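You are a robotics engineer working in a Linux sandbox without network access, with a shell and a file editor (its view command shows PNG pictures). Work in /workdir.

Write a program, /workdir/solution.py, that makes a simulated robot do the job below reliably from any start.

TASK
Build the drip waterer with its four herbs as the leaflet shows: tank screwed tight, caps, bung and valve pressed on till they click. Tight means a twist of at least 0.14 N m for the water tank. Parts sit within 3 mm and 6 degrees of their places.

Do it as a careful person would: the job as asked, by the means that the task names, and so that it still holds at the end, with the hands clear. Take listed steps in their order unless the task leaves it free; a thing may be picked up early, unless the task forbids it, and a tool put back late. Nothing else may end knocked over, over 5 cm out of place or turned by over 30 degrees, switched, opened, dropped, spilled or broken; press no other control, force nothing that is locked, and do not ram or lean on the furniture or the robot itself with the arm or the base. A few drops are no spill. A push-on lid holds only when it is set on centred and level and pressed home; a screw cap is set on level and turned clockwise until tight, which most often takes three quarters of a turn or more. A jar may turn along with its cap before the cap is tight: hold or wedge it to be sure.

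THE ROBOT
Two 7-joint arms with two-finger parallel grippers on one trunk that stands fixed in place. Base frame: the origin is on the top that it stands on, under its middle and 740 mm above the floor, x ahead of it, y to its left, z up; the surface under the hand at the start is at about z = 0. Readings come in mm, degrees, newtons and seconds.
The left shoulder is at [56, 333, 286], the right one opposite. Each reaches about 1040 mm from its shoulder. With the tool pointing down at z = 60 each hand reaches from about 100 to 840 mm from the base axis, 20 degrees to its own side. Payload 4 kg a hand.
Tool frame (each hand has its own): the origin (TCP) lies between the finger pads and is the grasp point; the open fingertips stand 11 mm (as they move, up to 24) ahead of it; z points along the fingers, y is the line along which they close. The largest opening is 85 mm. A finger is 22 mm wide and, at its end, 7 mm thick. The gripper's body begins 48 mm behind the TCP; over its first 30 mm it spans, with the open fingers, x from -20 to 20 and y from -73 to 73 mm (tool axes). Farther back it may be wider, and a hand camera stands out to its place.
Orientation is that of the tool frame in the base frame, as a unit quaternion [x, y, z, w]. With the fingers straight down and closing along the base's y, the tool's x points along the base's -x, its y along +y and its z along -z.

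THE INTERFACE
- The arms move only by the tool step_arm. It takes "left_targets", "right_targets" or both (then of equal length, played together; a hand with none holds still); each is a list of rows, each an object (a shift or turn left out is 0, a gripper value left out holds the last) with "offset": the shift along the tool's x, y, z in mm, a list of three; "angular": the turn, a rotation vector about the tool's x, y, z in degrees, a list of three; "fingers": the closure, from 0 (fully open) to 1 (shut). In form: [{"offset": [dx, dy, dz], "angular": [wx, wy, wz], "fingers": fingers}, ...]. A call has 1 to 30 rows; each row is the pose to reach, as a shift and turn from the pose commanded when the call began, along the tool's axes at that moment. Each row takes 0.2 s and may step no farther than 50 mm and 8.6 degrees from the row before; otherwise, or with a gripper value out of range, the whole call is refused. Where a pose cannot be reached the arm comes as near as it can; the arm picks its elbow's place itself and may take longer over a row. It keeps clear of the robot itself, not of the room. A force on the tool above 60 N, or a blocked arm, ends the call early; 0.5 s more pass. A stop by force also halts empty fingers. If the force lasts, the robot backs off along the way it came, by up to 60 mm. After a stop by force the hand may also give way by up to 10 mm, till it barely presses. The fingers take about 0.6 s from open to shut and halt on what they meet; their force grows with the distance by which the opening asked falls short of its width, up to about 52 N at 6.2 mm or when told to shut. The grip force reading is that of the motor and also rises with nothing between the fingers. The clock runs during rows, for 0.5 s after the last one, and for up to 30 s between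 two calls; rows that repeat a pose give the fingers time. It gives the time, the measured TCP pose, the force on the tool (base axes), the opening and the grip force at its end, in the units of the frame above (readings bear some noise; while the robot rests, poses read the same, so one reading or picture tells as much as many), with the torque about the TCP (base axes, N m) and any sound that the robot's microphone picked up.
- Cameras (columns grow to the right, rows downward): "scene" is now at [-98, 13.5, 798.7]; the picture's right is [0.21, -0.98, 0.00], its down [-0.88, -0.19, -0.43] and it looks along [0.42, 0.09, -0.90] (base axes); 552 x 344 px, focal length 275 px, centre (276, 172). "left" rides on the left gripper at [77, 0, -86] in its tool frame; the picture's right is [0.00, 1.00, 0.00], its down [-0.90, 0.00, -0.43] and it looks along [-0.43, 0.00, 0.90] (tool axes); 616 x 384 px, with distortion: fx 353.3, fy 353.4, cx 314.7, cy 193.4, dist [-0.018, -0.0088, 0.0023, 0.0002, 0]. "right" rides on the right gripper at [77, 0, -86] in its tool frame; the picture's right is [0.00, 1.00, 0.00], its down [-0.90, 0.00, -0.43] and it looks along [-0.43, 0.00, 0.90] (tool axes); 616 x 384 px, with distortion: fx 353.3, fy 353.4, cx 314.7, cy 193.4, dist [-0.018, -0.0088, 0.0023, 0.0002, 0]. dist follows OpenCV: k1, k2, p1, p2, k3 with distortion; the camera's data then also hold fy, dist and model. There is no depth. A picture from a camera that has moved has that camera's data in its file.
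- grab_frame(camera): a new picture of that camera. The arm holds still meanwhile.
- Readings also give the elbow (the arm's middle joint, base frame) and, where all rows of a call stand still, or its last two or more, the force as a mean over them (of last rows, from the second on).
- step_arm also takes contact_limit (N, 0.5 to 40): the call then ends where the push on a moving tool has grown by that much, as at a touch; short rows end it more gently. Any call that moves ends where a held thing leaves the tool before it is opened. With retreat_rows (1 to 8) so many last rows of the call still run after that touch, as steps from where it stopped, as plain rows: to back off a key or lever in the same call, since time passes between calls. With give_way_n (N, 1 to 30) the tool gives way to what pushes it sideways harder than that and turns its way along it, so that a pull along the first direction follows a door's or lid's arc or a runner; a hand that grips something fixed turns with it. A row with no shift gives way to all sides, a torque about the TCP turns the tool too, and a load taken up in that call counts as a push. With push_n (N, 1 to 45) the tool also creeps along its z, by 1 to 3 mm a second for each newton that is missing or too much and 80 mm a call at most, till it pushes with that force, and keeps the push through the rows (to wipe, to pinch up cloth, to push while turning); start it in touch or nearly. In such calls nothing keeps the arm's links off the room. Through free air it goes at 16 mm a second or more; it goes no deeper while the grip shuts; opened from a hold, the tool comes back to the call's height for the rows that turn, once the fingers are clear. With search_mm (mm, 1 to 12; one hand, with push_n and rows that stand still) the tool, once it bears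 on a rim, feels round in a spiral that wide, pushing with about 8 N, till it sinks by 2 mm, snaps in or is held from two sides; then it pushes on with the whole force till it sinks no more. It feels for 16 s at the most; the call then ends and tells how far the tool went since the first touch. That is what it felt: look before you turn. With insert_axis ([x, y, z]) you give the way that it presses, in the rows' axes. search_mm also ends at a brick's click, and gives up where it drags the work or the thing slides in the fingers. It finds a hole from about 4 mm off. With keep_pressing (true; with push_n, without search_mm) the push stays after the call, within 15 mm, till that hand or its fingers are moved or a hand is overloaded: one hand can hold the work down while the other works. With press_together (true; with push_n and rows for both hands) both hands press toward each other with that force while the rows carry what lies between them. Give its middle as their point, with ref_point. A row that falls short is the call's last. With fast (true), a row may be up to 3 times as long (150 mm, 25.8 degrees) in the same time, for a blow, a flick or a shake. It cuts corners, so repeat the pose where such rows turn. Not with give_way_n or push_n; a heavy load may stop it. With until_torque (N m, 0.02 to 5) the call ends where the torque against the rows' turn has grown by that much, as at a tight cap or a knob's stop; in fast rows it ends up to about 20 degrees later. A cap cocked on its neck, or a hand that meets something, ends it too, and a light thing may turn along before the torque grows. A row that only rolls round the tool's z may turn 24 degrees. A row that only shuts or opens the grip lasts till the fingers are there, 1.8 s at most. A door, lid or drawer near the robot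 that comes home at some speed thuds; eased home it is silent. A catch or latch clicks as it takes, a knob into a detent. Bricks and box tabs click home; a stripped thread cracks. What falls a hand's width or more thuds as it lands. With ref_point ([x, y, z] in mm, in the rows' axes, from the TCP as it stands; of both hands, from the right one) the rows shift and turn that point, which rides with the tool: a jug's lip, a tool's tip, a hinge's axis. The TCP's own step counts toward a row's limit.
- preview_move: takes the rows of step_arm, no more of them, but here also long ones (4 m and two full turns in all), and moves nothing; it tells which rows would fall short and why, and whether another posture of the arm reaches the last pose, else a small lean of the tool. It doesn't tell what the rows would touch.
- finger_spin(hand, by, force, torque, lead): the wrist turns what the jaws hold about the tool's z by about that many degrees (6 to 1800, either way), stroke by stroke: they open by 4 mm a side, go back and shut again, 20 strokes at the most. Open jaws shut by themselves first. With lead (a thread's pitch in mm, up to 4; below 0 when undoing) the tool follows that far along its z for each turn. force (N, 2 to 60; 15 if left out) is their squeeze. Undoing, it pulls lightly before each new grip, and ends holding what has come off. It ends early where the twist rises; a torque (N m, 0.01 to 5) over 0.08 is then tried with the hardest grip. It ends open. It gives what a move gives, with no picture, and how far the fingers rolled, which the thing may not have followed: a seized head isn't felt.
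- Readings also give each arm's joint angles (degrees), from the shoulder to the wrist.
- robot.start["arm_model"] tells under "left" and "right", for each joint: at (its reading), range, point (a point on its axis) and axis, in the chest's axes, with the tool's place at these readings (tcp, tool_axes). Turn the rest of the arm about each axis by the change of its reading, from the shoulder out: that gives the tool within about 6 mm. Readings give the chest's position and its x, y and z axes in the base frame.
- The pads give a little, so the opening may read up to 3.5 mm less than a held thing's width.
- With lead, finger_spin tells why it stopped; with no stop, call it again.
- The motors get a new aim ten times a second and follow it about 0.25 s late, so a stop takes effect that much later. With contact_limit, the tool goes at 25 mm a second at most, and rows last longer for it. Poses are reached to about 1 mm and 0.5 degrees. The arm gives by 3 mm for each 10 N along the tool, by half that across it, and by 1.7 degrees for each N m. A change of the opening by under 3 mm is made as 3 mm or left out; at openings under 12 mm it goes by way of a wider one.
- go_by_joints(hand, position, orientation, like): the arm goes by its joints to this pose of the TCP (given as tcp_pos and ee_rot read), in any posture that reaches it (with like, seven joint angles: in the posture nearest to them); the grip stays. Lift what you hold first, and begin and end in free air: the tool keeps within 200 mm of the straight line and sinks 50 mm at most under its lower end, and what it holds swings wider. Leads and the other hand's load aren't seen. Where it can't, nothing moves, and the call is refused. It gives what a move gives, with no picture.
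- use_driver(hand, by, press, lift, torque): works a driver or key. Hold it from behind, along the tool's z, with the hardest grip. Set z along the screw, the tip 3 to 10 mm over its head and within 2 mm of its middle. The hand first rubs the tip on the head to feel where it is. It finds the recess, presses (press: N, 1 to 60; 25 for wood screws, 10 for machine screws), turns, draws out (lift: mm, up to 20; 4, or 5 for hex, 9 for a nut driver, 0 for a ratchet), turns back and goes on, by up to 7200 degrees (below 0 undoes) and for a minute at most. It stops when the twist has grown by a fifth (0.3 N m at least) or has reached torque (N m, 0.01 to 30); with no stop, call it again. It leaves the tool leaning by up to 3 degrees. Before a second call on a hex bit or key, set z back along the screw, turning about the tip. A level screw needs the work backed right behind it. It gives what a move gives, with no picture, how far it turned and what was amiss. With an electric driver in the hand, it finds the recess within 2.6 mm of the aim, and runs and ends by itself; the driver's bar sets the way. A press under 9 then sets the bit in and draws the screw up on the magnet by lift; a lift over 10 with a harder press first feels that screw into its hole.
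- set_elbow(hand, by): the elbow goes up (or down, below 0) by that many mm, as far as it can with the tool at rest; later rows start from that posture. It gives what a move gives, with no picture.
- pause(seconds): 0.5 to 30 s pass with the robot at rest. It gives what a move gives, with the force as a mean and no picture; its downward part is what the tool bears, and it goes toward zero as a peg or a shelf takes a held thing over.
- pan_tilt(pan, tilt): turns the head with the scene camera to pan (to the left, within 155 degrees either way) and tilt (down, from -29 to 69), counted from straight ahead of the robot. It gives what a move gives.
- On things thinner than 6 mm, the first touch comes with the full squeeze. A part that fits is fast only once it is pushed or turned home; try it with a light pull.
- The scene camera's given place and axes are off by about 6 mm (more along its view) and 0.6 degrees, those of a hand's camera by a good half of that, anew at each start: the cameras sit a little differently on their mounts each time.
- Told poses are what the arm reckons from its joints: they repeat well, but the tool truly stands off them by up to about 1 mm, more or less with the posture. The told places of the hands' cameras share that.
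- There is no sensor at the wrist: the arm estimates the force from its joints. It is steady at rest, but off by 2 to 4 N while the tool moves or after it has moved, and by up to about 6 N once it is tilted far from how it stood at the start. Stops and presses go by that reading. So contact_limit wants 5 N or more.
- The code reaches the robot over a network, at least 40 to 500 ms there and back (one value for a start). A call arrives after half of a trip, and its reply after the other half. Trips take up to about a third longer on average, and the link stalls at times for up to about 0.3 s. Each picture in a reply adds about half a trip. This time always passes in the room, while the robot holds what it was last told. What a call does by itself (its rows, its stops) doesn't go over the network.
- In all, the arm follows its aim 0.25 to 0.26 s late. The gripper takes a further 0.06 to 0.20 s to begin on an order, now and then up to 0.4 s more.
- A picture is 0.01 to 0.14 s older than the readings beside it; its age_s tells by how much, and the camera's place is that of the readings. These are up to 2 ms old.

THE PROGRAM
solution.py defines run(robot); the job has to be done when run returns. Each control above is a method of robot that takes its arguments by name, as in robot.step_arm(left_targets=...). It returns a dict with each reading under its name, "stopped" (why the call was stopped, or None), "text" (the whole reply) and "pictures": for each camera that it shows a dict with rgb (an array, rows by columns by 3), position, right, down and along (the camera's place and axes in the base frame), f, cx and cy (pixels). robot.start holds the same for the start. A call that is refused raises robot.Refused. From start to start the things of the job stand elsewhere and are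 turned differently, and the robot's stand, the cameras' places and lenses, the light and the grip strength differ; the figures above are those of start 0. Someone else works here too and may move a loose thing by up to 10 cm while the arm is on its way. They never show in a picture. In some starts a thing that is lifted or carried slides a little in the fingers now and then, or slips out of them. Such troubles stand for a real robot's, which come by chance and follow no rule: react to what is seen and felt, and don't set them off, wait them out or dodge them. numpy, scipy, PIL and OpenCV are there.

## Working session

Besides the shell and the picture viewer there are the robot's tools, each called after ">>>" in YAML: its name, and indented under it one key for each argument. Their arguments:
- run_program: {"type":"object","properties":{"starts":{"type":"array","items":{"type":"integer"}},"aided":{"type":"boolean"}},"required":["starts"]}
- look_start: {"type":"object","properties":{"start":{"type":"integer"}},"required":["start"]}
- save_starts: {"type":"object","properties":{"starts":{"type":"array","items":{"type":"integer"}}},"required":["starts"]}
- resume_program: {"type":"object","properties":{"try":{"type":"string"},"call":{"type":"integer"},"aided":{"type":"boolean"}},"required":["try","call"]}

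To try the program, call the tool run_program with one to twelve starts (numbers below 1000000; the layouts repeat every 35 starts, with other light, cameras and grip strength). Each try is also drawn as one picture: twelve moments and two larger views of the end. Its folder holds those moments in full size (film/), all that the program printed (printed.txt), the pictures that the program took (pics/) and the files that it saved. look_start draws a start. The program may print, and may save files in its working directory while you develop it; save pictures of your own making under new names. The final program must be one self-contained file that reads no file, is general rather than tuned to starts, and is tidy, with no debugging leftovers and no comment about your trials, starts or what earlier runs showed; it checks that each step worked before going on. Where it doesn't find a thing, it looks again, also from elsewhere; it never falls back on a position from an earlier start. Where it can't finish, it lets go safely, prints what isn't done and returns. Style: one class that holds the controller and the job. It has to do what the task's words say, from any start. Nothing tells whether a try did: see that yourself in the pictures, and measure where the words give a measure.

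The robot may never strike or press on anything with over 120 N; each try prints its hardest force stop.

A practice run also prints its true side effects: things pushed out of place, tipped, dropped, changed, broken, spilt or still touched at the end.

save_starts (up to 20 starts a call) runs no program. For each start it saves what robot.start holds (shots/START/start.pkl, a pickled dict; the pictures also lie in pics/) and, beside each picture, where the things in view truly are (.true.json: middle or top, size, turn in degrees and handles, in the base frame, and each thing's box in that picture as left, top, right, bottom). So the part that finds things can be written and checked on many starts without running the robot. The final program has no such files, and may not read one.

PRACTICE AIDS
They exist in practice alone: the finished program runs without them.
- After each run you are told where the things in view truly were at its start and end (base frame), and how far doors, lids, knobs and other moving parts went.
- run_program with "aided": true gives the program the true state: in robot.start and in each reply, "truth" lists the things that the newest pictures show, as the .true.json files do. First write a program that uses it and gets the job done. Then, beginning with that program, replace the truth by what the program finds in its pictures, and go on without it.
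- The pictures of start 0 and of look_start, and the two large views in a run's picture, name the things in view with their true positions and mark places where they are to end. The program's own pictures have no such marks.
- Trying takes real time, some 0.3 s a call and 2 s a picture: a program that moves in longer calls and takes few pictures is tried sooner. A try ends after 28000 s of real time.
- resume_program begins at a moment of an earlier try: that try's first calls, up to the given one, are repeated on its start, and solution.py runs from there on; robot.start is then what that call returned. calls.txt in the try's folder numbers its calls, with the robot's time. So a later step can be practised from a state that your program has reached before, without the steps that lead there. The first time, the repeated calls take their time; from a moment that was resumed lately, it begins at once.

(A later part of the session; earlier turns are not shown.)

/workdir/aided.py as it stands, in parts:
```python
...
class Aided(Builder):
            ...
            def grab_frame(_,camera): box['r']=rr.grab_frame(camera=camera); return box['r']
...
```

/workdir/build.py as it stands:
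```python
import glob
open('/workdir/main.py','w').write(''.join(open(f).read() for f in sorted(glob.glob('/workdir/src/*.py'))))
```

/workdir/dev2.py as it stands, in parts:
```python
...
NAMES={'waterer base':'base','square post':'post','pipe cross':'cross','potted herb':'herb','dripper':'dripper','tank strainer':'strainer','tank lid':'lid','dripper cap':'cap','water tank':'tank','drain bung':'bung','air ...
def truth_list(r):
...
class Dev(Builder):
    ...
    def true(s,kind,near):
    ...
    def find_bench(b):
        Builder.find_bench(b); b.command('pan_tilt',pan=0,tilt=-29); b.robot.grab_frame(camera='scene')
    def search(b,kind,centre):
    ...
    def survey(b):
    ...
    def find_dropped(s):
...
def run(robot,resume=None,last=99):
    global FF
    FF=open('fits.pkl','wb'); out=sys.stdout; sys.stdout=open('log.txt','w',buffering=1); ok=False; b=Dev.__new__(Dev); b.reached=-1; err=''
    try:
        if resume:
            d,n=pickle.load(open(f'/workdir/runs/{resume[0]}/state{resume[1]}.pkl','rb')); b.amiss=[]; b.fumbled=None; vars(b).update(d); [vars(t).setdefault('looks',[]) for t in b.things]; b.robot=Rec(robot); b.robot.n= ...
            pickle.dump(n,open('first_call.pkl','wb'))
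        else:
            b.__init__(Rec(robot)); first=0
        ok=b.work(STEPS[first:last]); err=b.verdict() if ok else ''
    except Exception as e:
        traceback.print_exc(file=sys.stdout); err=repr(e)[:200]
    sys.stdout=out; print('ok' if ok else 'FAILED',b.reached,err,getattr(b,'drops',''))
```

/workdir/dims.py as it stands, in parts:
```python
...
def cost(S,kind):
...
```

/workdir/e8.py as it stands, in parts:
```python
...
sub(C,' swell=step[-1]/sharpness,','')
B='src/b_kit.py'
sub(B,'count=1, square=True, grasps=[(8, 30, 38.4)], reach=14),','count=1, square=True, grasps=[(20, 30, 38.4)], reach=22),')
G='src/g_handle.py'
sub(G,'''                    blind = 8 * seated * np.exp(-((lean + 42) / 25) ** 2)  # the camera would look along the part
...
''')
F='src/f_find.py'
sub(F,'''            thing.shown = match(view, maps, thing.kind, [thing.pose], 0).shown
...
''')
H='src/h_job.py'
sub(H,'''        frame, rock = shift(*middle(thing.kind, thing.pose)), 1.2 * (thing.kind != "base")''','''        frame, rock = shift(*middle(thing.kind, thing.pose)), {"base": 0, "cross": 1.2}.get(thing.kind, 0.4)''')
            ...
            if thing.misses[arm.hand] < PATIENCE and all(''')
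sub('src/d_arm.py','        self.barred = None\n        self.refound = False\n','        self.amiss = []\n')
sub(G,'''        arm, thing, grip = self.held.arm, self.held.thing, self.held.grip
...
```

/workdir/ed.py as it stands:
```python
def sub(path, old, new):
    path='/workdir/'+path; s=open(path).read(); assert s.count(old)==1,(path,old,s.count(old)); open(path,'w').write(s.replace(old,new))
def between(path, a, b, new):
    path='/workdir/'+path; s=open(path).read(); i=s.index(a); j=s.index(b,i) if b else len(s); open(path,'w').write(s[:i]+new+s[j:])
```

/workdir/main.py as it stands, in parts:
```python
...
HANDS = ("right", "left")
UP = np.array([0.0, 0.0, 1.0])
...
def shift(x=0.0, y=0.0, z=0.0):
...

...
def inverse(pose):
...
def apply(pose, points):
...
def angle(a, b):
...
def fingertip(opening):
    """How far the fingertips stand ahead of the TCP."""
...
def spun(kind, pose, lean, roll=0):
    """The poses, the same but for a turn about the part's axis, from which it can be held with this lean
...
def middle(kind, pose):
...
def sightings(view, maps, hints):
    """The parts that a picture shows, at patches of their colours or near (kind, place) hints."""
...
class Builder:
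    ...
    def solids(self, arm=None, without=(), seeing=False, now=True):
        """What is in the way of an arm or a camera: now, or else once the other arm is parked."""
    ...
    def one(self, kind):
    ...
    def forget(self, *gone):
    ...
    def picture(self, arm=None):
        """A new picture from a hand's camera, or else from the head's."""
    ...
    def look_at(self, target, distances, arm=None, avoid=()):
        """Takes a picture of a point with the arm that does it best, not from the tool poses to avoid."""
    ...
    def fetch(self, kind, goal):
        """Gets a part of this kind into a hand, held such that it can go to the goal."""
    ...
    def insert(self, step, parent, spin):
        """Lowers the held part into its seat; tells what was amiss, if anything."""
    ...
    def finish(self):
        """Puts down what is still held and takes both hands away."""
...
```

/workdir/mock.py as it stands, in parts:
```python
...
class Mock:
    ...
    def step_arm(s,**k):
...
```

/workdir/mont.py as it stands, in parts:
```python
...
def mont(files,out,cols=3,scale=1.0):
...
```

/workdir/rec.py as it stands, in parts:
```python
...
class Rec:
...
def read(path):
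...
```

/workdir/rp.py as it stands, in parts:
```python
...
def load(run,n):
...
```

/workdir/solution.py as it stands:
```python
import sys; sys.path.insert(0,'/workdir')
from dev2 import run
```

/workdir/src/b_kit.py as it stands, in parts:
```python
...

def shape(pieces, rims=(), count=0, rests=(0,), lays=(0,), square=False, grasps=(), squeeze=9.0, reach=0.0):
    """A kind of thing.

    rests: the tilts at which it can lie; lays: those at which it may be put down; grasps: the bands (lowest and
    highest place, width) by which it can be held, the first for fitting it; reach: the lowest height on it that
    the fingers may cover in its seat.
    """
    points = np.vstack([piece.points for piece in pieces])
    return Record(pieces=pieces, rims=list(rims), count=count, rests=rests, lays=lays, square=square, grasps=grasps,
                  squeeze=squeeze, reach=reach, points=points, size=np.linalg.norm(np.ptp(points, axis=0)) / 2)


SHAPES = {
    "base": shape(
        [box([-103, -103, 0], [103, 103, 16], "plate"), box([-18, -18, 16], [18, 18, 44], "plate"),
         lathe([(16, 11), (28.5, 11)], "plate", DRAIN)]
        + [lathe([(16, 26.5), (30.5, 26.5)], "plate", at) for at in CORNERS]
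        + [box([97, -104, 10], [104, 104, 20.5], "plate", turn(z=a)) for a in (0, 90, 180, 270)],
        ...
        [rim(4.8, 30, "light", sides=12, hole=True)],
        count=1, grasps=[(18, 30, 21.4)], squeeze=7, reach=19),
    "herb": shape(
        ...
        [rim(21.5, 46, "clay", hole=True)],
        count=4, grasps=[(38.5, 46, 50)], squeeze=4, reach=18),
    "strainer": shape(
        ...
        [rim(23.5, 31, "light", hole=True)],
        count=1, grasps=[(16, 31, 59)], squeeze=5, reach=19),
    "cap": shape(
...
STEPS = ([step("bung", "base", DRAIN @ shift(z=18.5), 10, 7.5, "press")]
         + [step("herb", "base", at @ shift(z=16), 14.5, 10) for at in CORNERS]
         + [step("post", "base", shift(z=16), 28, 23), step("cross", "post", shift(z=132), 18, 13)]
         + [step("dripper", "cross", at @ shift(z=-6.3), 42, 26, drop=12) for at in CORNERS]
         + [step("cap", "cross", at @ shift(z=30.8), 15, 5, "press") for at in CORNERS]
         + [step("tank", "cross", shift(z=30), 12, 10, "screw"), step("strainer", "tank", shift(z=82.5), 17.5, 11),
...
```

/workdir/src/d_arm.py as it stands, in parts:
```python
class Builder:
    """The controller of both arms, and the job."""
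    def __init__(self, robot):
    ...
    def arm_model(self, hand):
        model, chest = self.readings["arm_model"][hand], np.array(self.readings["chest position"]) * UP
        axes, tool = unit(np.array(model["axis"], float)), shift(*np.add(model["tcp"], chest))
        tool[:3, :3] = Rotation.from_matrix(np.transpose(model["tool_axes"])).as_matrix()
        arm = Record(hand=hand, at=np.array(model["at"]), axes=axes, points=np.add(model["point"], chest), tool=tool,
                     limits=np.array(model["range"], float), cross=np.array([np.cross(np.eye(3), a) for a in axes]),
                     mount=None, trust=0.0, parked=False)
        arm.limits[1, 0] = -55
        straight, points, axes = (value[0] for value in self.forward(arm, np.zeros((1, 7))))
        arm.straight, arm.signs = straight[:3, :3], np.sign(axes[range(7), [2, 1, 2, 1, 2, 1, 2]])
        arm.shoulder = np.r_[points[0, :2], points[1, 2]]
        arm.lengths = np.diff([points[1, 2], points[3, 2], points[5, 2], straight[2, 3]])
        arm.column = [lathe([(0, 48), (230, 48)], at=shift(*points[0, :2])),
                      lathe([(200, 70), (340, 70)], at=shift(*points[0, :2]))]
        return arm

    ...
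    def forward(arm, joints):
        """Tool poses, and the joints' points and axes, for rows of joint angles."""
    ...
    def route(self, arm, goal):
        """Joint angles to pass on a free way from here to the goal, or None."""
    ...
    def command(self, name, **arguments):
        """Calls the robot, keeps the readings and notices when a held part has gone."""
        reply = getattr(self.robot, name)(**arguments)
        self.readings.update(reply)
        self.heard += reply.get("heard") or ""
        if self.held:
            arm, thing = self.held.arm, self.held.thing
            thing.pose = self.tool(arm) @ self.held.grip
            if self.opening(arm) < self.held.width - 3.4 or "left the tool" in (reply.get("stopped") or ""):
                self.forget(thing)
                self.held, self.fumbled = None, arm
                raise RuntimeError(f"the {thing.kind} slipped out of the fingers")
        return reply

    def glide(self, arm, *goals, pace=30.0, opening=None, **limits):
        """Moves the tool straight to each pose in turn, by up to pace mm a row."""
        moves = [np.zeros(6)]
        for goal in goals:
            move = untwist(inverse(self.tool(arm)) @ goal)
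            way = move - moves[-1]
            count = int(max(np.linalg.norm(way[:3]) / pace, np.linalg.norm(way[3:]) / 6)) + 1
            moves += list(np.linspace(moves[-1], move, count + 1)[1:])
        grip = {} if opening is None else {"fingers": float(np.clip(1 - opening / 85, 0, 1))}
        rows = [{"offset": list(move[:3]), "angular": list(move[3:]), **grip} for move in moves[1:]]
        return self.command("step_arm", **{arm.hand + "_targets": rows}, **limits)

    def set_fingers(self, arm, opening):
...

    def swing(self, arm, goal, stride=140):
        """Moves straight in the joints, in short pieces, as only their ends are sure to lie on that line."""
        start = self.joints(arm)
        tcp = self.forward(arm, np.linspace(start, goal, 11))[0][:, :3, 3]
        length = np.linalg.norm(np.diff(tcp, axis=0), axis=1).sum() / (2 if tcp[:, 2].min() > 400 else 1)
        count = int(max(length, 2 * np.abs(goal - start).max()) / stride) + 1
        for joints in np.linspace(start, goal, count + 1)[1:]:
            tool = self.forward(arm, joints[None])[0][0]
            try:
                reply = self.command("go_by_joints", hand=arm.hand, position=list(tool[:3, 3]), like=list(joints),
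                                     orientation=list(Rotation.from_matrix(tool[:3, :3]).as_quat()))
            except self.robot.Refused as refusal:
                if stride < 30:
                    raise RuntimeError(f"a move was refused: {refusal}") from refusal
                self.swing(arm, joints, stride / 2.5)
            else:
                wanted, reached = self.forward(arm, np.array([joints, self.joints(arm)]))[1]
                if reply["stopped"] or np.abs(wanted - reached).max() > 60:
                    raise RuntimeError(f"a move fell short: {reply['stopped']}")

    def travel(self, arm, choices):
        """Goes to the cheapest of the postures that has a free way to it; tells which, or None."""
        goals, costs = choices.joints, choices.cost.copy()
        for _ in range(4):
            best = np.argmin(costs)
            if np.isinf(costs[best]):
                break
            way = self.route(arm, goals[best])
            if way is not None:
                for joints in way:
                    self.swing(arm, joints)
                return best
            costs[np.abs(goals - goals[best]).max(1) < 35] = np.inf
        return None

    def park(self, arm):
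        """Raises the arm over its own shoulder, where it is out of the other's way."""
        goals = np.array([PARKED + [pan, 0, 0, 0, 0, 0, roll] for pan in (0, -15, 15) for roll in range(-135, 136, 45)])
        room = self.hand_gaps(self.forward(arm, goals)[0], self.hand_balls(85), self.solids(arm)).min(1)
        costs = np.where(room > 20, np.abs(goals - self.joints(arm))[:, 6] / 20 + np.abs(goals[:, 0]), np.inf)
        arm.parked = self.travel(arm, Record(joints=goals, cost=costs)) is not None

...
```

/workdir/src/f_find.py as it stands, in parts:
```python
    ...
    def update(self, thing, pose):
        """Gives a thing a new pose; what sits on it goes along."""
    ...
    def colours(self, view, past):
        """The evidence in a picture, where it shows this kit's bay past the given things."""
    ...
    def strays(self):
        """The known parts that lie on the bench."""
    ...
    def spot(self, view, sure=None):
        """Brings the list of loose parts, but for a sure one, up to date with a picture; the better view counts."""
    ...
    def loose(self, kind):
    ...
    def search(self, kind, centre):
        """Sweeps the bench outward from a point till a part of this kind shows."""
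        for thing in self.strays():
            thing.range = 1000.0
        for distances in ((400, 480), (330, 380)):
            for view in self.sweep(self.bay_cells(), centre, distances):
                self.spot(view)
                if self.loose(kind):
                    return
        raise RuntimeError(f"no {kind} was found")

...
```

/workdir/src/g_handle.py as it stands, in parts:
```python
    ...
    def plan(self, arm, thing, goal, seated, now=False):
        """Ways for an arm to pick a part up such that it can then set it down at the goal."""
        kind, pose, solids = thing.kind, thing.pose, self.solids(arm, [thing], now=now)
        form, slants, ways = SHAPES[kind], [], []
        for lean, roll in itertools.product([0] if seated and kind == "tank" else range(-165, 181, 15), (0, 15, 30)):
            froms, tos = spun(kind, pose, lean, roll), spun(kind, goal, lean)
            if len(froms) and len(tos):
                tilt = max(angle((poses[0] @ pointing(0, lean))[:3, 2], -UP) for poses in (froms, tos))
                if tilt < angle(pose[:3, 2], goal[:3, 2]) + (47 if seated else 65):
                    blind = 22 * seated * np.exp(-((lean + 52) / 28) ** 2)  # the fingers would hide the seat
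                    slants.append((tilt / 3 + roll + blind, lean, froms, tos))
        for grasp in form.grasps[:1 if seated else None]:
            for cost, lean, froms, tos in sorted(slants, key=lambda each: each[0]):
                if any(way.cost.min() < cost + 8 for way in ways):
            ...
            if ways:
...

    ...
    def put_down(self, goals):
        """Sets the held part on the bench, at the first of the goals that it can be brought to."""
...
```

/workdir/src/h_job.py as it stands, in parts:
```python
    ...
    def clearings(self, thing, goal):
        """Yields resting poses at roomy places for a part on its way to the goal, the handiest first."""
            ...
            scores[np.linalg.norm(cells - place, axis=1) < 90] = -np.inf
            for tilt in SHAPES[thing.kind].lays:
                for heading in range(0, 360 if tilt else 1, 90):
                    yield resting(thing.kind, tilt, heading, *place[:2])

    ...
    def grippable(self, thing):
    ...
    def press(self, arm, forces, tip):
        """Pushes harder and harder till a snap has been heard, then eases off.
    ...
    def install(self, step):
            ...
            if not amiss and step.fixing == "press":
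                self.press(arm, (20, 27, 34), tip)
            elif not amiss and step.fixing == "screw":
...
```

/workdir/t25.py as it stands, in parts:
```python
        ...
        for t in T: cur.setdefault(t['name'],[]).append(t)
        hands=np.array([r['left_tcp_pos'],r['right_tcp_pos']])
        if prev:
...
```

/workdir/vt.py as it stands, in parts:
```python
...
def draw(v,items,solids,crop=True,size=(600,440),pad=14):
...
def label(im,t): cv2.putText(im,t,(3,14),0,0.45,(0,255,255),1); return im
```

```bash
cd /workdir && python3 - <<'E'
from ed import *
sub('src/g_handle.py',"froms, tos = spun(kind, pose, lean, roll), spun(kind, goal, lean)","froms, tos = spun(kind, pose, lean, roll), spun(kind, goal, lean, roll if goal is pose else 0)")
sub('src/d_arm.py',"        arm.limits[1, 0] = -55\n","        arm.limits[:3] = [-155, 155], [-55, 126], [-155, 155]  # beyond these, the robot may pick another posture\n")
between('src/d_arm.py',"    def swing(self","    def park(self",'''    def swing(self, arm, goal, stride=140):
        """Moves straight in the joints, in short pieces, as only their ends are sure to lie on that line.

        Tells whether the arm got there; if it meets something, it goes back by a piece.
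        """
        def go(joints):
            tool = self.forward(arm, joints[None])[0][0]
            return self.command("go_by_joints", hand=arm.hand, position=list(tool[:3, 3]), like=list(joints),
                                orientation=list(Rotation.from_matrix(tool[:3, :3]).as_quat()))["stopped"]

        start = self.joints(arm)
        tcp = self.forward(arm, np.linspace(start, goal, 11))[0][:, :3, 3]
        length = np.linalg.norm(np.diff(tcp, axis=0), axis=1).sum() / (2 if tcp[:, 2].min() > 400 else 1)
        line = np.linspace(start, goal, int(max(length, 2 * np.abs(goal - start).max()) / stride) + 2)
        for last, joints in zip(line, line[1:]):
            try:
                if go(joints):
                    go(last)
                    return False
            except self.robot.Refused:
                if stride < 30 or not self.swing(arm, joints, stride / 2.5):
                    return False
            if np.abs(np.subtract(*self.forward(arm, np.array([joints, self.joints(arm)]))[1])).max() > 60:
                return False
        return True

    def travel(self, arm, choices):
        """Goes to the cheapest of the postures that has a free way to it; tells which, or None."""
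        goals, costs = choices.joints, choices.cost.copy()
        for _ in range(5):
            best = np.argmin(costs)
            if np.isinf(costs[best]):
                break
            way = self.route(arm, goals[best])
            if way is not None and all(self.swing(arm, joints) for joints in way):
                return best
            costs[np.abs(goals - goals[best]).max(1) < 35] += np.inf if way is None else 10
        return None

''')
sub('src/h_job.py',"self.press(arm, (20, 27, 34), tip)","self.press(arm, (20, 27, 34, 40, 45), tip)")
sub('src/f_find.py','''            self.spot(view)
        self.forget(low)''','''            self.spot(view)
            if all(sum(thing.quality > 0.6 for thing in self.loose(kind)) >= form.count for kind, form in SHAPES.items()):
                break
        self.forget(low)''')
E
grep -n "put_down\|clearings" src/*.py
```

```text
src/g_handle.py:129:    def put_down(self, goals):
src/h_job.py:24:    def clearings(self, thing, goal):
src/h_job.py:52:        for pose in self.clearings(thing, toward) if self.grippable(thing) else []:
src/h_job.py:62:                self.put_down(itertools.chain([pose], self.clearings(thing, toward)))
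src/h_job.py:272:                self.put_down(self.clearings(thing, goal))
src/h_job.py:330:            self.put_down(self.clearings(self.held.thing, self.held.thing.pose))
```

```bash
cd /workdir && python3 - <<'E'
from ed import *
sub('src/h_job.py','''    def clearings(self, thing, goal):
        """Yields resting poses at roomy places for a part on its way to the goal, the handiest first."""''','''    def clearings(self, thing, goal, tilts):
        """Yields poses with these tilts at roomy places for a part on its way to the goal, the handiest first."""''')
sub('src/h_job.py',"            for tilt in SHAPES[thing.kind].lays:\n","            for tilt in tilts:\n")
sub('src/h_job.py',"for pose in self.clearings(thing, toward) if self.grippable(thing) else []:","for pose in self.clearings(thing, toward, SHAPES[thing.kind].lays) if self.grippable(thing) else []:")
sub('src/h_job.py',"self.put_down(itertools.chain([pose], self.clearings(thing, toward)))","self.put_down(toward, pose)")
sub('src/h_job.py',"self.put_down(self.clearings(thing, goal))","self.put_down(goal)")
sub('src/h_job.py',"self.put_down(self.clearings(self.held.thing, self.held.thing.pose))","self.put_down(self.held.thing.pose)")
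sub('src/g_handle.py','''    def put_down(self, goals):
        """Sets the held part on the bench, at the first of the goals that it can be brought to."""
        arm, thing = self.held.arm, self.held.thing
        for goal in goals:
''','''    def put_down(self, toward, *chosen):
        """Sets the held part on the bench: at a chosen pose, or else at a clearing, if need be on its end."""
        arm, thing = self.held.arm, self.held.thing
        spare = (self.clearings(thing, toward, tilts) for tilts in (SHAPES[thing.kind].lays, [0]))
        for goal in itertools.chain(chosen, *spare):
''')
sub('src/b_kit.py',"count=1, grasps=[(18, 30, 21.4)], squeeze=7, reach=19),","count=1, rests=(0, 180, 143), lays=(0, 60), grasps=[(18, 30, 21.4), (6, 16, 59)], squeeze=7, reach=19),")
sub('src/b_kit.py',"count=4, grasps=[(38.5, 46, 50)], squeeze=4, reach=18),","count=4, rests=(0, 81), grasps=[(38.5, 46, 50)], squeeze=4, reach=18),")
sub('src/b_kit.py',"count=1, grasps=[(16, 31, 59)], squeeze=5, reach=19),","count=1, rests=(0, 180, 90), lays=(0, 90), grasps=[(16, 31, 59)], squeeze=5, reach=19),")
sub('src/f_find.py',"            if all(sum(thing.quality > 0.6 for thing in self.loose(kind)) >= form.count for kind, form in SHAPES.items()):","            if all(sum(part.quality > 0.6 for part in self.loose(kind)) >= SHAPES[kind].count for kind in SHAPES):")
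E
python3 build.py
cat > t76.py <<'E'
"""recognition of rests on logged survey pictures"""
from rp import *
import collections
def views(run,n=0,upto=None):
    b=load(run,n); r=b.robot; end=upto or r.n; b.readings.update(r.start)
    for k,(name,a,rep) in enumerate(r.L[:end]):
        if isinstance(rep,str): continue
        if name!='grab_frame': b.readings.update(rep)
        elif a['camera']!='scene':
            r.n=k; v=b.picture(b.arms[a['camera']]); v.n=k+1; yield b,v,dev2.truth_list(rep)
if __name__=='__main__':
    C=collections.Counter(); bad=[]
    for run in sys.argv[1:]:
        for b,v,T in views(run):
            maps=b.colours(v,b.strays())
            for f in sightings(v,maps,[]):
                if f.kind in('herb','lid','strainer'):
                    c=middle(f.kind,f.pose); near=[t for t in T if np.linalg.norm(np.array(t['centre'])-c)<30 and dev2.NAMES.get(t['name'])==f.kind]; tilt=round(angle(f.pose[:3,2],UP))
                    C[f.kind,tilt,bool(near)]+=1
                    if tilt or not near: bad.append(label(draw(v,[(f.kind,f.pose)],b.solids(v.arm,b.strays(),seeing=True),size=(200,170)),f'{run[9:]} {v.n} {tilt} {f.quality:.2f} {f.shown:.1f}'))
    print(sorted(C.items()))
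    if bad: mont(bad[:30],'tmp/a.png',6)
E
OMP_NUM_THREADS=1 timeout 570 python3 t76.py 035_start41 035_start44 035_start37 035_start10 035_start13 035_start15 035_start18
```

```text
[(('herb', 0, True), 185), (('lid', 0, True), 57), (('lid', 143, False), 7), (('strainer', 0, False), 2), (('strainer', 0, True), 33), (('strainer', 90, False), 7), (('strainer', 90, True), 7)]
```

View /workdir/tmp/a.png

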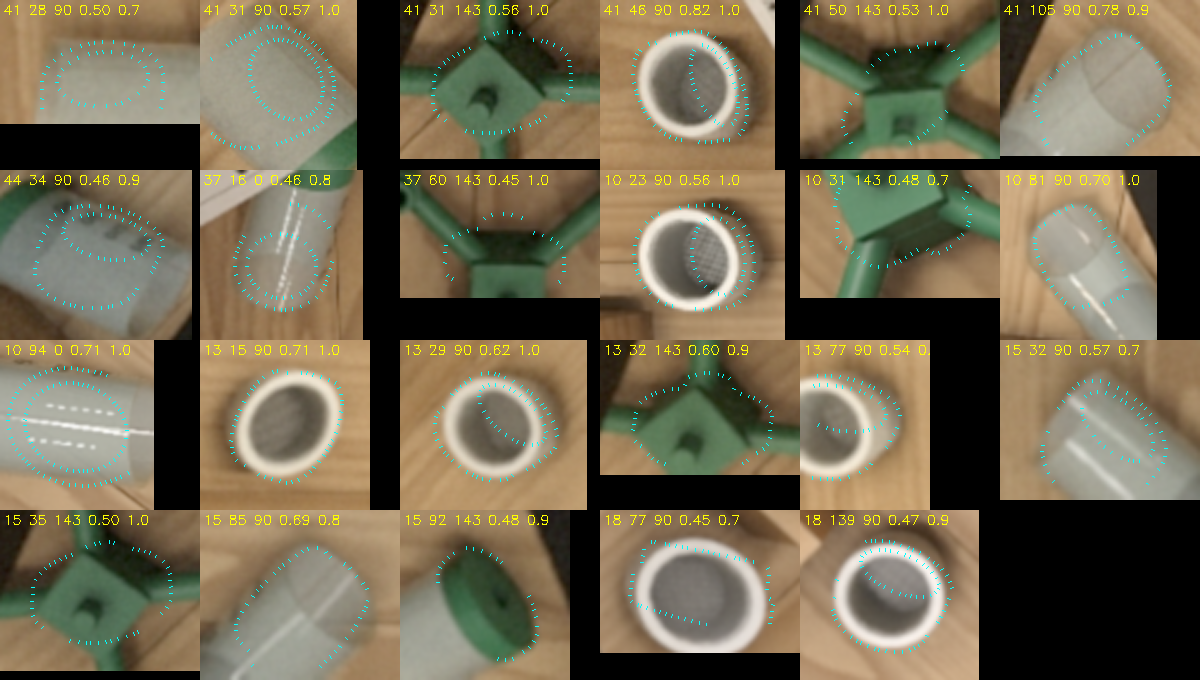

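```bash
cd /workdir && python3 - <<'E'
from ed import *
between('src/b_kit.py',"def shape(","SHAPES = {",'''def shape(pieces, rims=(), count=0, rests=(0,), falls=(), lays=(0,), square=False, grasps=(), squeeze=9.0, reach=0.0):
    """A kind of thing.

    rests: the tilts at which it can lie; falls: further ones, once it has been dropped; lays: those at which it may
    be put down; grasps: the bands (lowest and highest place, width) by which it can be held, the first for fitting
    it; reach: the lowest height on it that the fingers may cover in its seat.
    """
    points = np.vstack([piece.points for piece in pieces])
    return Record(pieces=pieces, rims=list(rims), count=count, rests=rests, falls=falls, lays=lays, square=square,
                  grasps=grasps, squeeze=squeeze, reach=reach, points=points,
                  size=np.linalg.norm(np.ptp(points, axis=0)) / 2)


''')
sub('src/b_kit.py',"rests=(0, 180, 143), lays","falls=(180, 143), lays")
sub('src/b_kit.py',"rests=(0, 180, 90), lays","falls=(180, 90), lays")
sub('src/d_arm.py',"                self.held, self.fumbled = None, arm\n","                self.held, self.fumbled, form = None, arm, SHAPES[thing.kind]\n                form.rests, form.falls = form.rests + form.falls, ()\n")
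E
python3 build.py
cat > dev3.py <<'E'
"""deliberate drops, and the way back into the hand"""
import dev2
from dev2 import *
def goal_for(b,kind):
    st=next(s for s in STEPS if s.kind==kind)
    def pose(k):
        if k=='base': return b.one('base').pose
        s=next(s for s in STEPS if s.kind==k); return pose(s.parent)@s.seat
    return shift(z=st.drop)@pose(kind)
def drop(b,rng,h):
    arm=b.held.arm; ax=b.tool(arm)[:3,:3]; a=rng.uniform(0,6.28); d=np.array([np.cos(a),np.sin(a),0])
    b.glide(arm,shift(z=h)@b.tool(arm)); f=1-(b.held.width-7)/85; o=1-min(85,b.held.width+6)/85; w=rng.normal(0,2.5,3)
    b.robot.step_arm(**{arm.hand+'_targets':[{'offset':list(12*(k+1)*d@ax),'angular':list(w*(k+1)),'fingers':max(0,o)} for k in range(3)]})
    b.set_fingers(arm,max(0,b.held.width-9))
def run(robot,kinds):
    dev2.FF=open('fits.pkl','wb'); out=sys.stdout; sys.stdout=open('log.txt','w',buffering=1); b=Dev.__new__(Dev); b.__init__(Rec(robot)); res=[]
    rng=np.random.default_rng(int(abs(robot.start['left_tcp_pos'][0])*10))
    try:
        b.survey()
        for kind in kinds:
            print('== 0',kind,b.robot.n); goal=goal_for(b,kind); ok='?'
            try:
                b.fetch(kind,goal)
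                try: drop(b,rng,rng.uniform(0,70))
                except RuntimeError as e: print(e)
                old=b.loose(kind); b.find_dropped(); n=b.robot.n; lies=b.drops[-1]
                for t in old: t.kind0=t.kind; t.misses=dict.fromkeys(HANDS,99)
                print('  found',[(middle(t.kind,t.pose),round(angle(t.pose[:3,2],UP))) for t in b.loose(kind) if not any(t is o for o in old)])
                if len(b.loose(kind))>len(old):
                    new=[t for t in b.loose(kind) if not any(t is o for o in old)]
                    b.loose=lambda k:[t for t in Builder.loose(b,k) if not any(t is o for o in old)]
                    try: b.fetch(kind,goal)
                    finally: del b.loose
                    b.put_down(goal); ok='ok'
                else: ok='unseen'; b.look_at(b.true(kind,np.zeros(3))['centre'],(240,300)) if b.true(kind,np.zeros(3)) else 0
                for t in old: t.misses=dict.fromkeys(HANDS,0)
            except (RuntimeError,KeyError) as e: ok=str(e); lies=getattr(b,'drops',[None])[-1]
            res.append((lies,ok,b.robot.n))
        b.finish(); b.command('pan_tilt',pan=0,tilt=-29); [b.robot.grab_frame(camera=c) for c in ('scene','left','right')]
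    except Exception as e:
        traceback.print_exc(file=sys.stdout); res.append(repr(e)[:200])
    sys.stdout=out; print(res)
E
printf "import sys; sys.path.insert(0,'/workdir')\nimport dev3\ndef run(robot): dev3.run(robot,['herb','herb','herb','strainer','lid','cross','post'])\n" > solution.py
```

```text
(no output)
```

>>> run_program:
  starts: [0,2,15,18]
  aided: true

```text
start 0: the program ran to its end; ended at 1942 s after 1002 calls; force stops 0; side effects: none; picture: runs/036_start0/film.png
truly, at the start (base frame, mm): waterer base middle [243.0, 163.0, 22.0], turned -98.0 degrees; square post middle [462.0, -155.0, 79.0], turned -90.0 degrees; pipe cross middle [167.0, 487.0, 21.0], turned 109.0 degrees; potted herb middle [117.0, -36.0, 42.0], turned -41.0 degrees; dripper middle [312.0, -156.0, 6.0], turned 143.0 degrees; potted herb middle [65.0, -156.0, 42.0], turned -113.0 degrees; dripper middle [468.0, -231.0, 6.0], turned 121.0 degrees; potted herb middle [324.0, -9.0, 42.0], turned -53.0 degrees; dripper middle [219.0, -79.0, 6.0], turned 105.0 degrees; potted herb middle [353.0, -325.0, 42.0], turned -171.0 degrees; dripper middle [262.0, -277.0, 6.0], turned -58.0 degrees; tank strainer middle [533.0, 544.0, 16.0], turned 127.0 degrees; tank lid middle [574.0, 410.0, 15.0], turned 69.0 degrees; dripper cap middle [217.0, -212.0, 10.0], turned -57.0 degrees; dripper cap middle [442.0, 28.0, 10.0], turned 162.0 degrees; dripper cap middle [414.0, 219.0, 10.0], turned -141.0 degrees
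truly, at the end (base frame, mm): 
[(('herb', (25.0, 81)), 'ok', 197), (('herb', (42.0, 0)), 'unseen', 218), (('herb', (25.0, 81)), 'ok', 356), (('strainer', (16.0, 0)), 'unseen', 385), (('strainer', (16.0, 0)), "'no lid was found'", 936), (('cross', (21.0, 0)), 'ok', 969), (('post', (10.0, 90)), 'unseen', 991)]

start 2: the program ran to its end; ended at 477 s after 217 calls; force stops 0; side effects: none; picture: runs/036_start2/film.png
truly, at the start (base frame, mm): waterer base middle [309.0, 50.0, 22.0], turned -90.0 degrees; square post middle [462.0, -255.0, 79.0], turned -90.0 degrees; pipe cross middle [317.0, 294.0, 21.0], turned -1.0 degrees; potted herb middle [52.0, -116.0, 42.0], turned -7.0 degrees; dripper middle [446.0, 100.0, 6.0], turned 139.0 degrees; potted herb middle [104.0, 59.0, 42.0], turned -163.0 degrees; dripper middle [240.0, -286.0, 6.0], turned 160.0 degrees; potted herb middle [298.0, -108.0, 42.0], turned -82.0 degrees; dripper middle [342.0, -200.0, 6.0], turned -171.0 degrees; potted herb middle [222.0, -205.0, 42.0], turned -166.0 degrees; dripper middle [508.0, -273.0, 6.0], turned 59.0 degrees; tank strainer middle [517.0, 329.0, 16.0], turned 4.0 degrees; tank lid middle [450.0, 203.0, 15.0], turned -87.0 degrees; dripper cap middle [323.0, -349.0, 10.0], turned 6.0 degrees; dripper cap middle [158.0, -239.0, 10.0], turned -15.0 degrees; dripper cap middle [292.0, -196.0, 10.0], turned 108.0 degrees
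truly, at the end (base frame, mm): 
[(('herb', (42.0, 0)), 'ok', 91), (('herb', (27.0, 78)), 'unseen', 109), (('herb', (25.0, 81)), 'unseen', 131), (('strainer', (16.0, 0)), 'ok', 162), (('lid', (15.0, 0)), 'unseen', 178), (('lid', (15.0, 0)), 'the cross slipped out of the fingers', 185), (('post', (10.0, 90)), 'unseen', 205)]

start 15: the program ran to its end; ended at 473 s after 259 calls; force stops 0; side effects: none; picture: runs/036_start15/film.png
truly, at the start (base frame, mm): waterer base middle [309.0, 131.0, 22.0], turned -85.0 degrees; square post middle [462.0, -155.0, 79.0], turned -90.0 degrees; pipe cross middle [241.0, 340.0, 21.0], turned -173.0 degrees; potted herb middle [237.0, -184.0, 42.0], turned 24.0 degrees; dripper middle [351.0, 312.0, 6.0], turned -7.0 degrees; potted herb middle [321.0, -193.0, 42.0], turned -139.0 degrees; dripper middle [215.0, -266.0, 6.0], turned 123.0 degrees; potted herb middle [313.0, -65.0, 42.0], turned -158.0 degrees; dripper middle [463.0, -303.0, 6.0], turned 102.0 degrees; potted herb middle [36.0, -138.0, 42.0], turned 29.0 degrees; dripper middle [215.0, -117.0, 6.0], turned -116.0 degrees; tank strainer middle [469.0, 478.0, 16.0], turned -3.0 degrees; tank lid middle [432.0, 311.0, 15.0], turned -75.0 degrees; dripper cap middle [85.0, 128.0, 10.0], turned -64.0 degrees; dripper cap middle [458.0, 85.0, 10.0], turned -30.0 degrees; dripper cap middle [120.0, -41.0, 10.0], turned 136.0 degrees
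truly, at the end (base frame, mm): 
[(('herb', (42.0, 0)), 'ok', 88), (('herb', (25.0, 81)), 'ok', 119), (('herb', (25.0, 81)), 'unseen', 141), (('strainer', (16.0, 0)), 'ok', 172), (('lid', (15.0, 0)), 'ok', 198), (('cross', (21.0, 0)), 'ok', 225), (('post', (36.0, 90)), 'unseen', 246)]

start 18: the program ran to its end; ended at 1049 s after 382 calls; force stops 0; side effects: none; picture: runs/036_start18/film.png
truly, at the start (base frame, mm): waterer base middle [309.0, -350.0, 22.0], turned -90.0 degrees; square post middle [462.0, -655.0, 79.0], turned -90.0 degrees; pipe cross middle [317.0, -143.0, 21.0], turned 91.0 degrees; potted herb middle [122.0, -447.0, 42.0], turned -135.0 degrees; dripper middle [200.0, -577.0, 6.0], turned -143.0 degrees; potted herb middle [57.0, -564.0, 42.0], turned -91.0 degrees; dripper middle [464.0, -462.0, 6.0], turned 146.0 degrees; potted herb middle [326.0, -619.0, 42.0], turned 116.0 degrees; dripper middle [247.0, -770.0, 6.0], turned 122.0 degrees; potted herb middle [227.0, -642.0, 42.0], turned 97.0 degrees; dripper middle [416.0, -795.0, 6.0], turned -2.0 degrees; tank strainer middle [430.0, 51.0, 16.0], turned -84.0 degrees; tank lid middle [488.0, -45.0, 15.0], turned -146.0 degrees; dripper cap middle [86.0, -673.0, 10.0], turned 96.0 degrees; dripper cap middle [318.0, -818.0, 10.0], turned 77.0 degrees; dripper cap middle [338.0, -556.0, 10.0], turned 2.0 degrees
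truly, at the end (base frame, mm): 
[(('herb', (25.0, 81)), 'unseen', 82), (('herb', (26.0, 79)), 'unseen', 99), (('herb', (25.0, 81)), 'ok', 157), (('strainer', (16.0, 180)), 'ok', 212), (('lid', (18.0, 144)), 'no lid could be picked up', 323), (('lid', (18.0, 144)), 'the cross slipped out of the fingers', 339), (('post', (10.0, 90)), 'unseen', 371)]
```

```bash
cd /workdir; for s in 0 2 15 18; do echo "--- $s"; grep -E "^== |DROP|found|search|Trying|nudge|slipped|^  pick" runs/036_start$s/log.txt | sed -E 's/  +/ /g; s/\[ /[/g; s/array//g; s/ base \[.*//; s/ call [0-9]+ dt.*//' | cut -c1-95 | awk '/^== /{printf "\n"} {printf "%s; ",$0}' | cut -c1-420; echo; done
```

```text
--- 0

== 0 herb 156;  pick right herb [323.7 -10.3 41.5] seated; the herb slipped out of the fingers;  DROP herb tool [354.1 7.7 207.1];  DROP lies ([242.0, -35.0, 25.0], 81);  found [(([241.6, -36. , 25.2]), 81)];  pick right herb [241.6 -36. 25.2] seated; 
== 0 herb 197;  pick right herb [427.5 117.5 41.5] seated; the herb slipped out of the fingers;  DROP herb tool [422.6 81.1 207. ];  DROP lies ([431.0, 198.0, 42.0], 0);  found []; 
== 0 herb 218;  pick right herb [118.7 -35. 41.5] seated; the herb slipped out of the fingers;  DROP herb tool [125.5 3. 159.4];  DROP lies ([104.0, 62.0, 25.0], 81);  found [(([103.8, 61.1, 25.2]), 81)];  nudge herb right [104. 62.] by [37. -48.] tool [-0.3 0. -0.9];  nudge herb right [104. 55.] by [48. -37.] tool [-0.3 -0. -0.9];  nudge herb right [107. 46.] by [48. -37.] tool [-0.3 -0. -0.9];  nudge herb right [11
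== 0 strainer 356;  pick left strainer [533.9 543.8 15.5] seated; the strainer slipped out of the fingers;  DROP strainer tool [516.4 576.8 188.7];  DROP lies ([467.0, 646.0, 16.0], 0);  found []; 
== 0 lid 385;  search lid [243.8 162.5 0. ];  search lid [400.7 364.1 0. ]; 
== 0 cross 936;  pick left cross [166.3 487.8 21. ] seated; the cross slipped out of the fingers;  DROP cross tool [199.4 462.5 186.5];  DROP lies ([167.0, 423.0, 21.0], 0);  found [(([165.9, 420.2, 21. ]), 0)];  pick left cross [165.9 420.2 21. ] seated; 
== 0 post 969;  pick left post [461.3 -153.5 79. ] seated; the post slipped out of the fingers;  DROP post tool [444.3 -124.6 240.9];  DROP lies ([554.0, -186.0, 10.0], 90);  found []; 

--- 2

== 0 herb 60;  pick right herb [299.2 -108.2 41.5] seated; the herb slipped out of the fingers;  DROP herb tool [332.5 -97. 196.4];  DROP lies ([206.0, -96.0, 42.0], 0);  found [(([208.9, -96.1, 41.5]), 0)];  pick right herb [208.9 -96.1 41.5] seated; 
== 0 herb 91;  pick right herb [502.5 7.5 41.5] seated; the herb slipped out of the fingers;  DROP herb tool [528.5 5.4 196.6];  DROP lies ([424.0, 3.0, 27.0], 78);  found []; 
== 0 herb 109;  pick right herb [103.7 60.9 41.5] seated; the herb slipped out of the fingers;  DROP herb tool [110.6 94.6 198.6];  DROP lies ([-46.0, 111.0, 25.0], 81);  found []; 
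== 0 strainer 131;  pick right strainer [518.9 331.9 15.5] seated; the strainer slipped out of the fingers;  DROP strainer tool [470.9 317. 136. ];  DROP lies ([453.0, 286.0, 16.0], 0);  found [(([451.9, 288.2, 15.5]), 0)];  pick right strainer [451.9 288.2 15.5] seated; 
== 0 lid 162;  pick right lid [450.6 202.9 15. ] seated; the lid slipped out of the fingers;  DROP lid tool [453.1 167.7 161.8];  DROP lies ([449.0, 125.0, 15.0], 0);  found []; 
== 0 cross 178;  pick right cross [320.3 289.1 21. ] seated; 
== 0 post 185;  pick right post [458.2 -253.8 79. ] seated; the post slipped out of the fingers;  DROP post tool [463.6 -217.5 306.2];  DROP lies ([581.0, -282.0, 10.0], 90);  found []; 

--- 15

== 0 herb 62;  pick left herb [237.2 -185.1 41.5] seated; the herb slipped out of the fingers;  DROP herb tool [271. -174.6 195.4];  DROP lies ([271.0, -122.0, 42.0], 0);  found [(([270.5, -123.9, 41.5]), 0)];  pick left herb [270.5 -123.9 41.5] seated; 
== 0 herb 88;  pick left herb [320. -193. 41.5] seated; the herb slipped out of the fingers;  DROP herb tool [358.5 -195.7 196.5];  DROP lies ([220.0, -201.0, 25.0], 81);  found [(([219.2, -200.7, 25.2]), 81)];  pick left herb [219.2 -200.7 25.2] seated; 
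== 0 herb 119;  pick left herb [318. -56.9 41.5] seated; the herb slipped out of the fingers;  DROP herb tool [309.4 -22.3 200.9];  DROP lies ([264.0, -43.0, 25.0], 81);  found []; 
== 0 strainer 141;  pick left strainer [470.5 477.1 15.5] seated; the strainer slipped out of the fingers;  DROP strainer tool [435.5 489.4 136.7];  DROP lies ([491.0, 529.0, 16.0], 0);  found [(([492.7, 531.3, 15.5]), 0)];  pick left strainer [492.7 531.3 15.5] seated; 
== 0 lid 172;  pick left lid [433.1 308.5 15. ] seated; the lid slipped out of the fingers;  DROP lid tool [435.4 275.3 162.1];  DROP lies ([390.0, 337.0, 15.0], 0);  found [(([390.4, 338.5, 15. ]), 0)];  pick left lid [390.4 338.5 15. ] seated; 
== 0 cross 198;  pick left cross [243.9 341.1 21. ] seated; the cross slipped out of the fingers;  DROP cross tool [253.6 376.7 206.9];  DROP lies ([205.0, 292.0, 21.0], 0);  found [(([204.6, 294.3, 21. ]), 0)];  pick left cross [204.6 294.3 21. ] seated; 
== 0 post 225;  pick left post [455.4 -153.5 79. ] seated; the post slipped out of the fingers;  DROP post tool [444.3 -189.8 256.1];  DROP lies ([449.0, -73.0, 36.0], 90);  found []; 

--- 18

== 0 herb 60;  pick right herb [225. -644.1 41.5] seated; the herb slipped out of the fingers;  DROP herb tool [233.9 -608.7 156. ];  DROP lies ([226.0, -539.0, 25.0], 81);  found []; 
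== 0 herb 82;  pick right herb [326.8 -621.1 41.5] seated; the herb slipped out of the fingers;  DROP herb tool [305.6 -590. 175.7];  DROP lies ([365.0, -556.0, 26.0], 79);  found []; 
== 0 herb 99;  pick right herb [56.1 -564.6 41.5] seated; the herb slipped out of the fingers;  DROP herb tool [38.2 -596.8 173.2];  DROP lies ([75.0, -486.0, 25.0], 81);  found [(([151. , -379.2, 25.2]), 81), (([74.6, -486.7, 25.2]), 81)];  pick right herb [151. -379.2 25.2] seated;  pick left herb [227.3 -538. 25.2] seated; 
== 0 strainer 157;  pick left strainer [429.8 50.4 15.5] seated; the strainer slipped out of the fingers;  DROP strainer tool [417.9 -6.7 150.6];  DROP lies ([562.0, 85.0, 16.0], 180);  found [(([561.3, 83. , 15.5]), 0)];  pick left strainer [561.3 83. 15.5] seated;  pick left strainer [561.7 83.9 15.5] ('to', ([413. , 7.5, 29.5]), ([-1., 0., 0.]));  pick left strainer [397.5 7.5 29.5] seated;  pick left strainer [46
== 0 lid 212;  pick left lid [489.6 -45. 15. ] seated; the lid slipped out of the fingers;  DROP lid tool [434.1 -80.7 198.3];  DROP lies ([449.0, -74.0, 18.0], 144);  found [(([452.7, -75.9, 18.6]), 143)];  pick left lid [450.7 -74.8 18.6] ('to', ([459.5, -67.5, 22.5]), ([0.9, 0. , 0.5]));  pick left lid [448.6 -73.1 18.6] ('to', ([459.5, -67.5, 22.5]), ([0.9, 0. , 0.5]));  pick left lid [448.2 -73.5 18.6] ('to', ([
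== 0 cross 323;  pick left cross [321.8 -145.9 21. ] seated; 
== 0 post 339;  pick right post [461.3 -653.4 79. ] seated; the post slipped out of the fingers;  DROP post tool [425.8 -655.9 248.2];  DROP lies ([559.0, -676.0, 10.0], 90);  found []; 
```

```bash
cd /workdir && for s in 2 18; do awk '/^== 0 cross/{p=1} /^== 0 post/{p=0} p' runs/036_start$s/log.txt | cut -c1-170; done; python3 - <<'E'
import sys; sys.path.insert(0,'/workdir')
import rec
for run,a,b in (('036_start2',179,187),('036_start18',333,341)):
    st,L=rec.read('/workdir/runs/'+run)
    for n in range(a,b):
        name,k,r=L[n-1]
        if name!='grab_frame':
            h='left' if 'left_targets' in k or k.get('hand')=='left' else 'right'; print(n,name,r['time_s'],r[h+'_tcp_pos'],r[h+'_opening'],r[h+'_wrist_force'],r.get('heard'),(r['stopped'] or '')[:70])
E
awk '/^== 0 lid/{p=1} /^== 0 cross/{p=0} p' runs/036_start0/log.txt | cut -c1-150 | head; grep -n "lid\|^things" runs/036_start0/log.txt | head -5 | cut -c1-170
```

```text
== 0 cross 178
  pick right cross [320.3 289.1  21. ] seated
   [185] stopped in row 5 (right hand): the held thing left the tool; the commanded pose is now the measured one
== 0 cross 323
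  pick left cross [ 321.8 -145.9   21. ] seated
   [339] stopped in row 5 (left hand): the held thing left the tool; the commanded pose is now the measured one
179 go_by_joints 401.2 [421.0, 202.7, 144.3] 85.1 [0.1, -1.0, 1.9] None 
180 go_by_joints 403.2 [320.1, 289.4, 139.7] 85.1 [-0.3, -0.6, 1.9] None 
182 step_arm 406.7 [316.5, 294.5, 120.4] 53.1 [-0.4, -1.5, 0.3] None 
183 step_arm 410.6 [316.6, 294.2, 44.1] 53.1 [0.6, -1.7, 1.9] None 
184 step_arm 412.8 [316.6, 294.5, 44.6] 38.1 [0.6, -1.5, 2.1] None 
185 step_arm 414.6 [316.5, 294.0, 109.7] 26.9 [-0.1, -0.7, -0.3] None stopped in row 5 (right hand): the held thing left the tool; the comma
186 go_by_joints 416.7 [401.9, 229.9, 182.0] 30.1 [-0.6, -0.5, -0.3] None 
333 go_by_joints 967.2 [321.5, -136.1, 140.8] 36.7 [-0.4, 0.3, 2.4] None 
334 step_arm 968.6 [321.7, -136.7, 140.6] 84.8 [-3.0, 0.6, 0.8] None 
336 step_arm 972.5 [315.6, -135.1, 121.8] 54.0 [-2.6, 0.6, 1.5] None 
337 step_arm 976.3 [316.1, -146.0, 46.6] 54.0 [-1.4, 2.2, 2.8] None 
338 step_arm 978.3 [316.6, -146.3, 47.0] 38.1 [-2.6, 0.8, -0.1] None 
339 step_arm 979.8 [316.6, -138.3, 104.4] 27.3 [-1.7, 1.6, 0.0] None stopped in row 5 (left hand): the held thing left the tool; the comman
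340 go_by_joints 981.5 [448.0, -185.1, 179.3] 30.0 [-3.2, 2.2, 0.8] None 
== 0 lid 385
  search lid [243.8 162.5   0. ]
  [397] <genexpr> cap sup 0.25 n 36 ch [-5.2  0.4  0.   0.   0.   0. ] at [409.1 219.8  10. ] err [  89.1 -103.2    0. ] (0.0, 0)
  [407] <genexpr> tank sup 0.13 n 94 ch [0.6 1.6 0.  0.  0.  2.2] at [568.8 -64.   29.5] err [ 193.8 -437.    -0.5] (83.0, 90)
  search lid [400.7 364.1   0. ]
  [675] <genexpr> tank sup 0.28 n 79 ch [ 0.8  2.8  0.   0.   0.  -2. ] at [567.8 -50.1  29.5] err None None
  [675] <genexpr> strainer sup 0.50 n 14 ch [5.9 2.4 0.  0.  0.  1.3] at [536.1 -48.7  29.5] err None None
  [853] <genexpr> tank sup 0.09 n 100 ch [1.5 0.9 0.  0.  0.  3.3] at [567.9 -67.8  29.5] err [ 192.9 -440.8   -0.5] (83.0, 90)
3:things [('tank', 0.52)] 23 bench [ 268.7 -276.5]
16:  [194] held herb slide [-0.5  0.1  0.7 -0.  -0.2 -0.1] err [ 0.2 -0.2 -0.3] 0
45:  [353] held herb slide [-0.5  0.1  0.8 -0.  -0.3 -0. ] err [-0.1  0.4  0.8] 0
54:== 0 lid 385
55:  search lid [243.8 162.5   0. ]
```

```bash
cd /workdir && python3 - <<'E'
from vt import *
np.set_printoptions(precision=1,suppress=True,linewidth=200)
O=pickle.load(open('tmp/held3.pkl','rb')); H={(r.run,r.n):r for r in pickle.load(open('tmp/held2.pkl','rb'))}
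for o in O:
    if o.kind=='cross':
        r=H[o.run,o.n]; g=inverse(inverse(r.tool)@r.pose); tip=apply(g,np.array([[0,0,fingertip(38.4)]]))[0]
        print(o.run,'lean %.0f'%o.lean,'tip',tip,'open %.1f'%r.opening,'%.2f'%o.stayed,o.es)
E
git -C /workdir log --oneline 2>/dev/null | head -1; grep -o "grasps=\[([0-9., ]*38.4)\], reach=[0-9]*" runs/034_start5/solution.py main.py
```

```text
018_0 lean -30 tip [-9.4  0.2 20.1] open 38.1 0.83 [ 0.2 -0.7 -0.7  0.3]
018_2 lean 0 tip [ 0.7 -0.5 14.2] open 39.0 0.87 [ 0.6  0.  -0.2  0.3]
018_5 lean -0 tip [ 0.   0.2 14.6] open 39.2 0.77 [0.1 0.3 0.4 0.1]
021_0 lean -45 tip [-8.3 -0.  22.4] open 38.1 0.88 [ 0.2 -0.4 -0.2  1. ]
021_2 lean -0 tip [-0.2  0.  15.2] open 38.4 0.79 [ 0.3  0.6 -0.5  0.6]
031_1 lean -15 tip [-7.1  0.  18.7] open 38.0 0.19 [-5.6  0.4 -0.7 -1.8]
031_14 lean -0 tip [-0.4  0.  15.1] open 39.3 0.78 [-0.1 -0.4 -0.4  0.3]
031_19 lean 0 tip [ 0.5  0.  14.4] open 38.0 0.79 [-0.2 -0.7 -0.8  0.3]
033_1 lean -0 tip [ 0.2 -0.  14.3] open 38.0 0.80 [-0.6 -0.4  0.3  0.4]
033_14 lean -0 tip [ 0.   0.  14.9] open 38.0 0.79 [ 0.  -0.1  0.1  0.7]
033_19 lean -0 tip [-0.2  0.  15.1] open 39.2 0.80 [ 0.8  0.2 -0.1  0.4]
033_5 lean -0 tip [-0.7 -0.  14.6] open 39.2 0.78 [ 0.1 -0.1 -0.9  0.3]
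033_8 lean 0 tip [ 0.3  0.  14. ] open 39.1 0.84 [ 0.6 -0.4 -0.7  0.1]
034_12 lean 15 tip [ 7.6 -0.  18.2] open 38.0 0.19 [ 5.9 -0.1 -1.3  0.5]
034_19 lean 0 tip [ 0.1 -0.  14.6] open 38.0 0.78 [ 0.2  0.1 -0.4  0.4]
034_36 lean 0 tip [-0.4  0.  15.1] open 39.2 0.76 [ 0.  -0.3 -0.1  0.1]
034_37 lean -0 tip [ 0.3 -0.  14.3] open 38.0 0.76 [ 0.1 -0.7  0.2  0.1]
034_38 lean 30 tip [ 8.9 -0.  21.2] open 38.0 0.93 [-0.5 -0.5  0.3  0.1]
034_39 lean -0 tip [ 0.2  0.  15.2] open 38.0 0.80 [-0.1 -0.4  0.2  0.4]
034_41 lean 0 tip [-0.1 -0.  14. ] open 39.2 0.79 [-0.1 -0.2 -0.5  0.2]
034_42 lean -15 tip [-9.5  0.  22. ] open 37.8 0.44 [-1.5 -0.4  2.4 -5.6]
034_44 lean -15 tip [-7.9 -0.  18.6] open 38.0 0.26 [-5.1 -0.9 -0.2 -3.4]
034_5 lean -0 tip [ 0.  0. 15.] open 39.2 0.77 [ 0.4  0.4 -0.5  0.4]
034_5 lean -15 tip [-7.8 -0.  21.9] open 38.0 0.31 [-1.1  0.   2.6 -8.3]
035_10 lean 15 tip [ 8.3  0.  24.9] open 38.1 0.76 [ 0.4 -0.5 -0.2  0.4]
035_13 lean -0 tip [-0.3 -0.  22.4] open 38.0 0.83 [ 0.3 -0.3 -0.1  0.2]
035_15 lean 15 tip [ 8.2 -0.  25.8] open 37.9 0.87 [-0.4 -0.2 -0.4  0.4]
035_21 lean 15 tip [ 8.6 -0.  25.7] open 38.0 0.82 [ 0.4  0.1 -0.7  0.2]
035_37 lean 0 tip [ 0.2  0.  22. ] open 38.0 0.78 [ 0.3 -0.6  0.1  0.2]
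035_41 lean 0 tip [-0.3  0.  22.8] open 38.2 0.79 [ 0.4 -0.1 -0.6  0.4]
035_44 lean 15 tip [ 8.9  0.  25.4] open 38.0 0.80 [-0.7  0.2 -0.5 -0.4]
main.py:grasps=[(20, 30, 38.4)], reach=22
```

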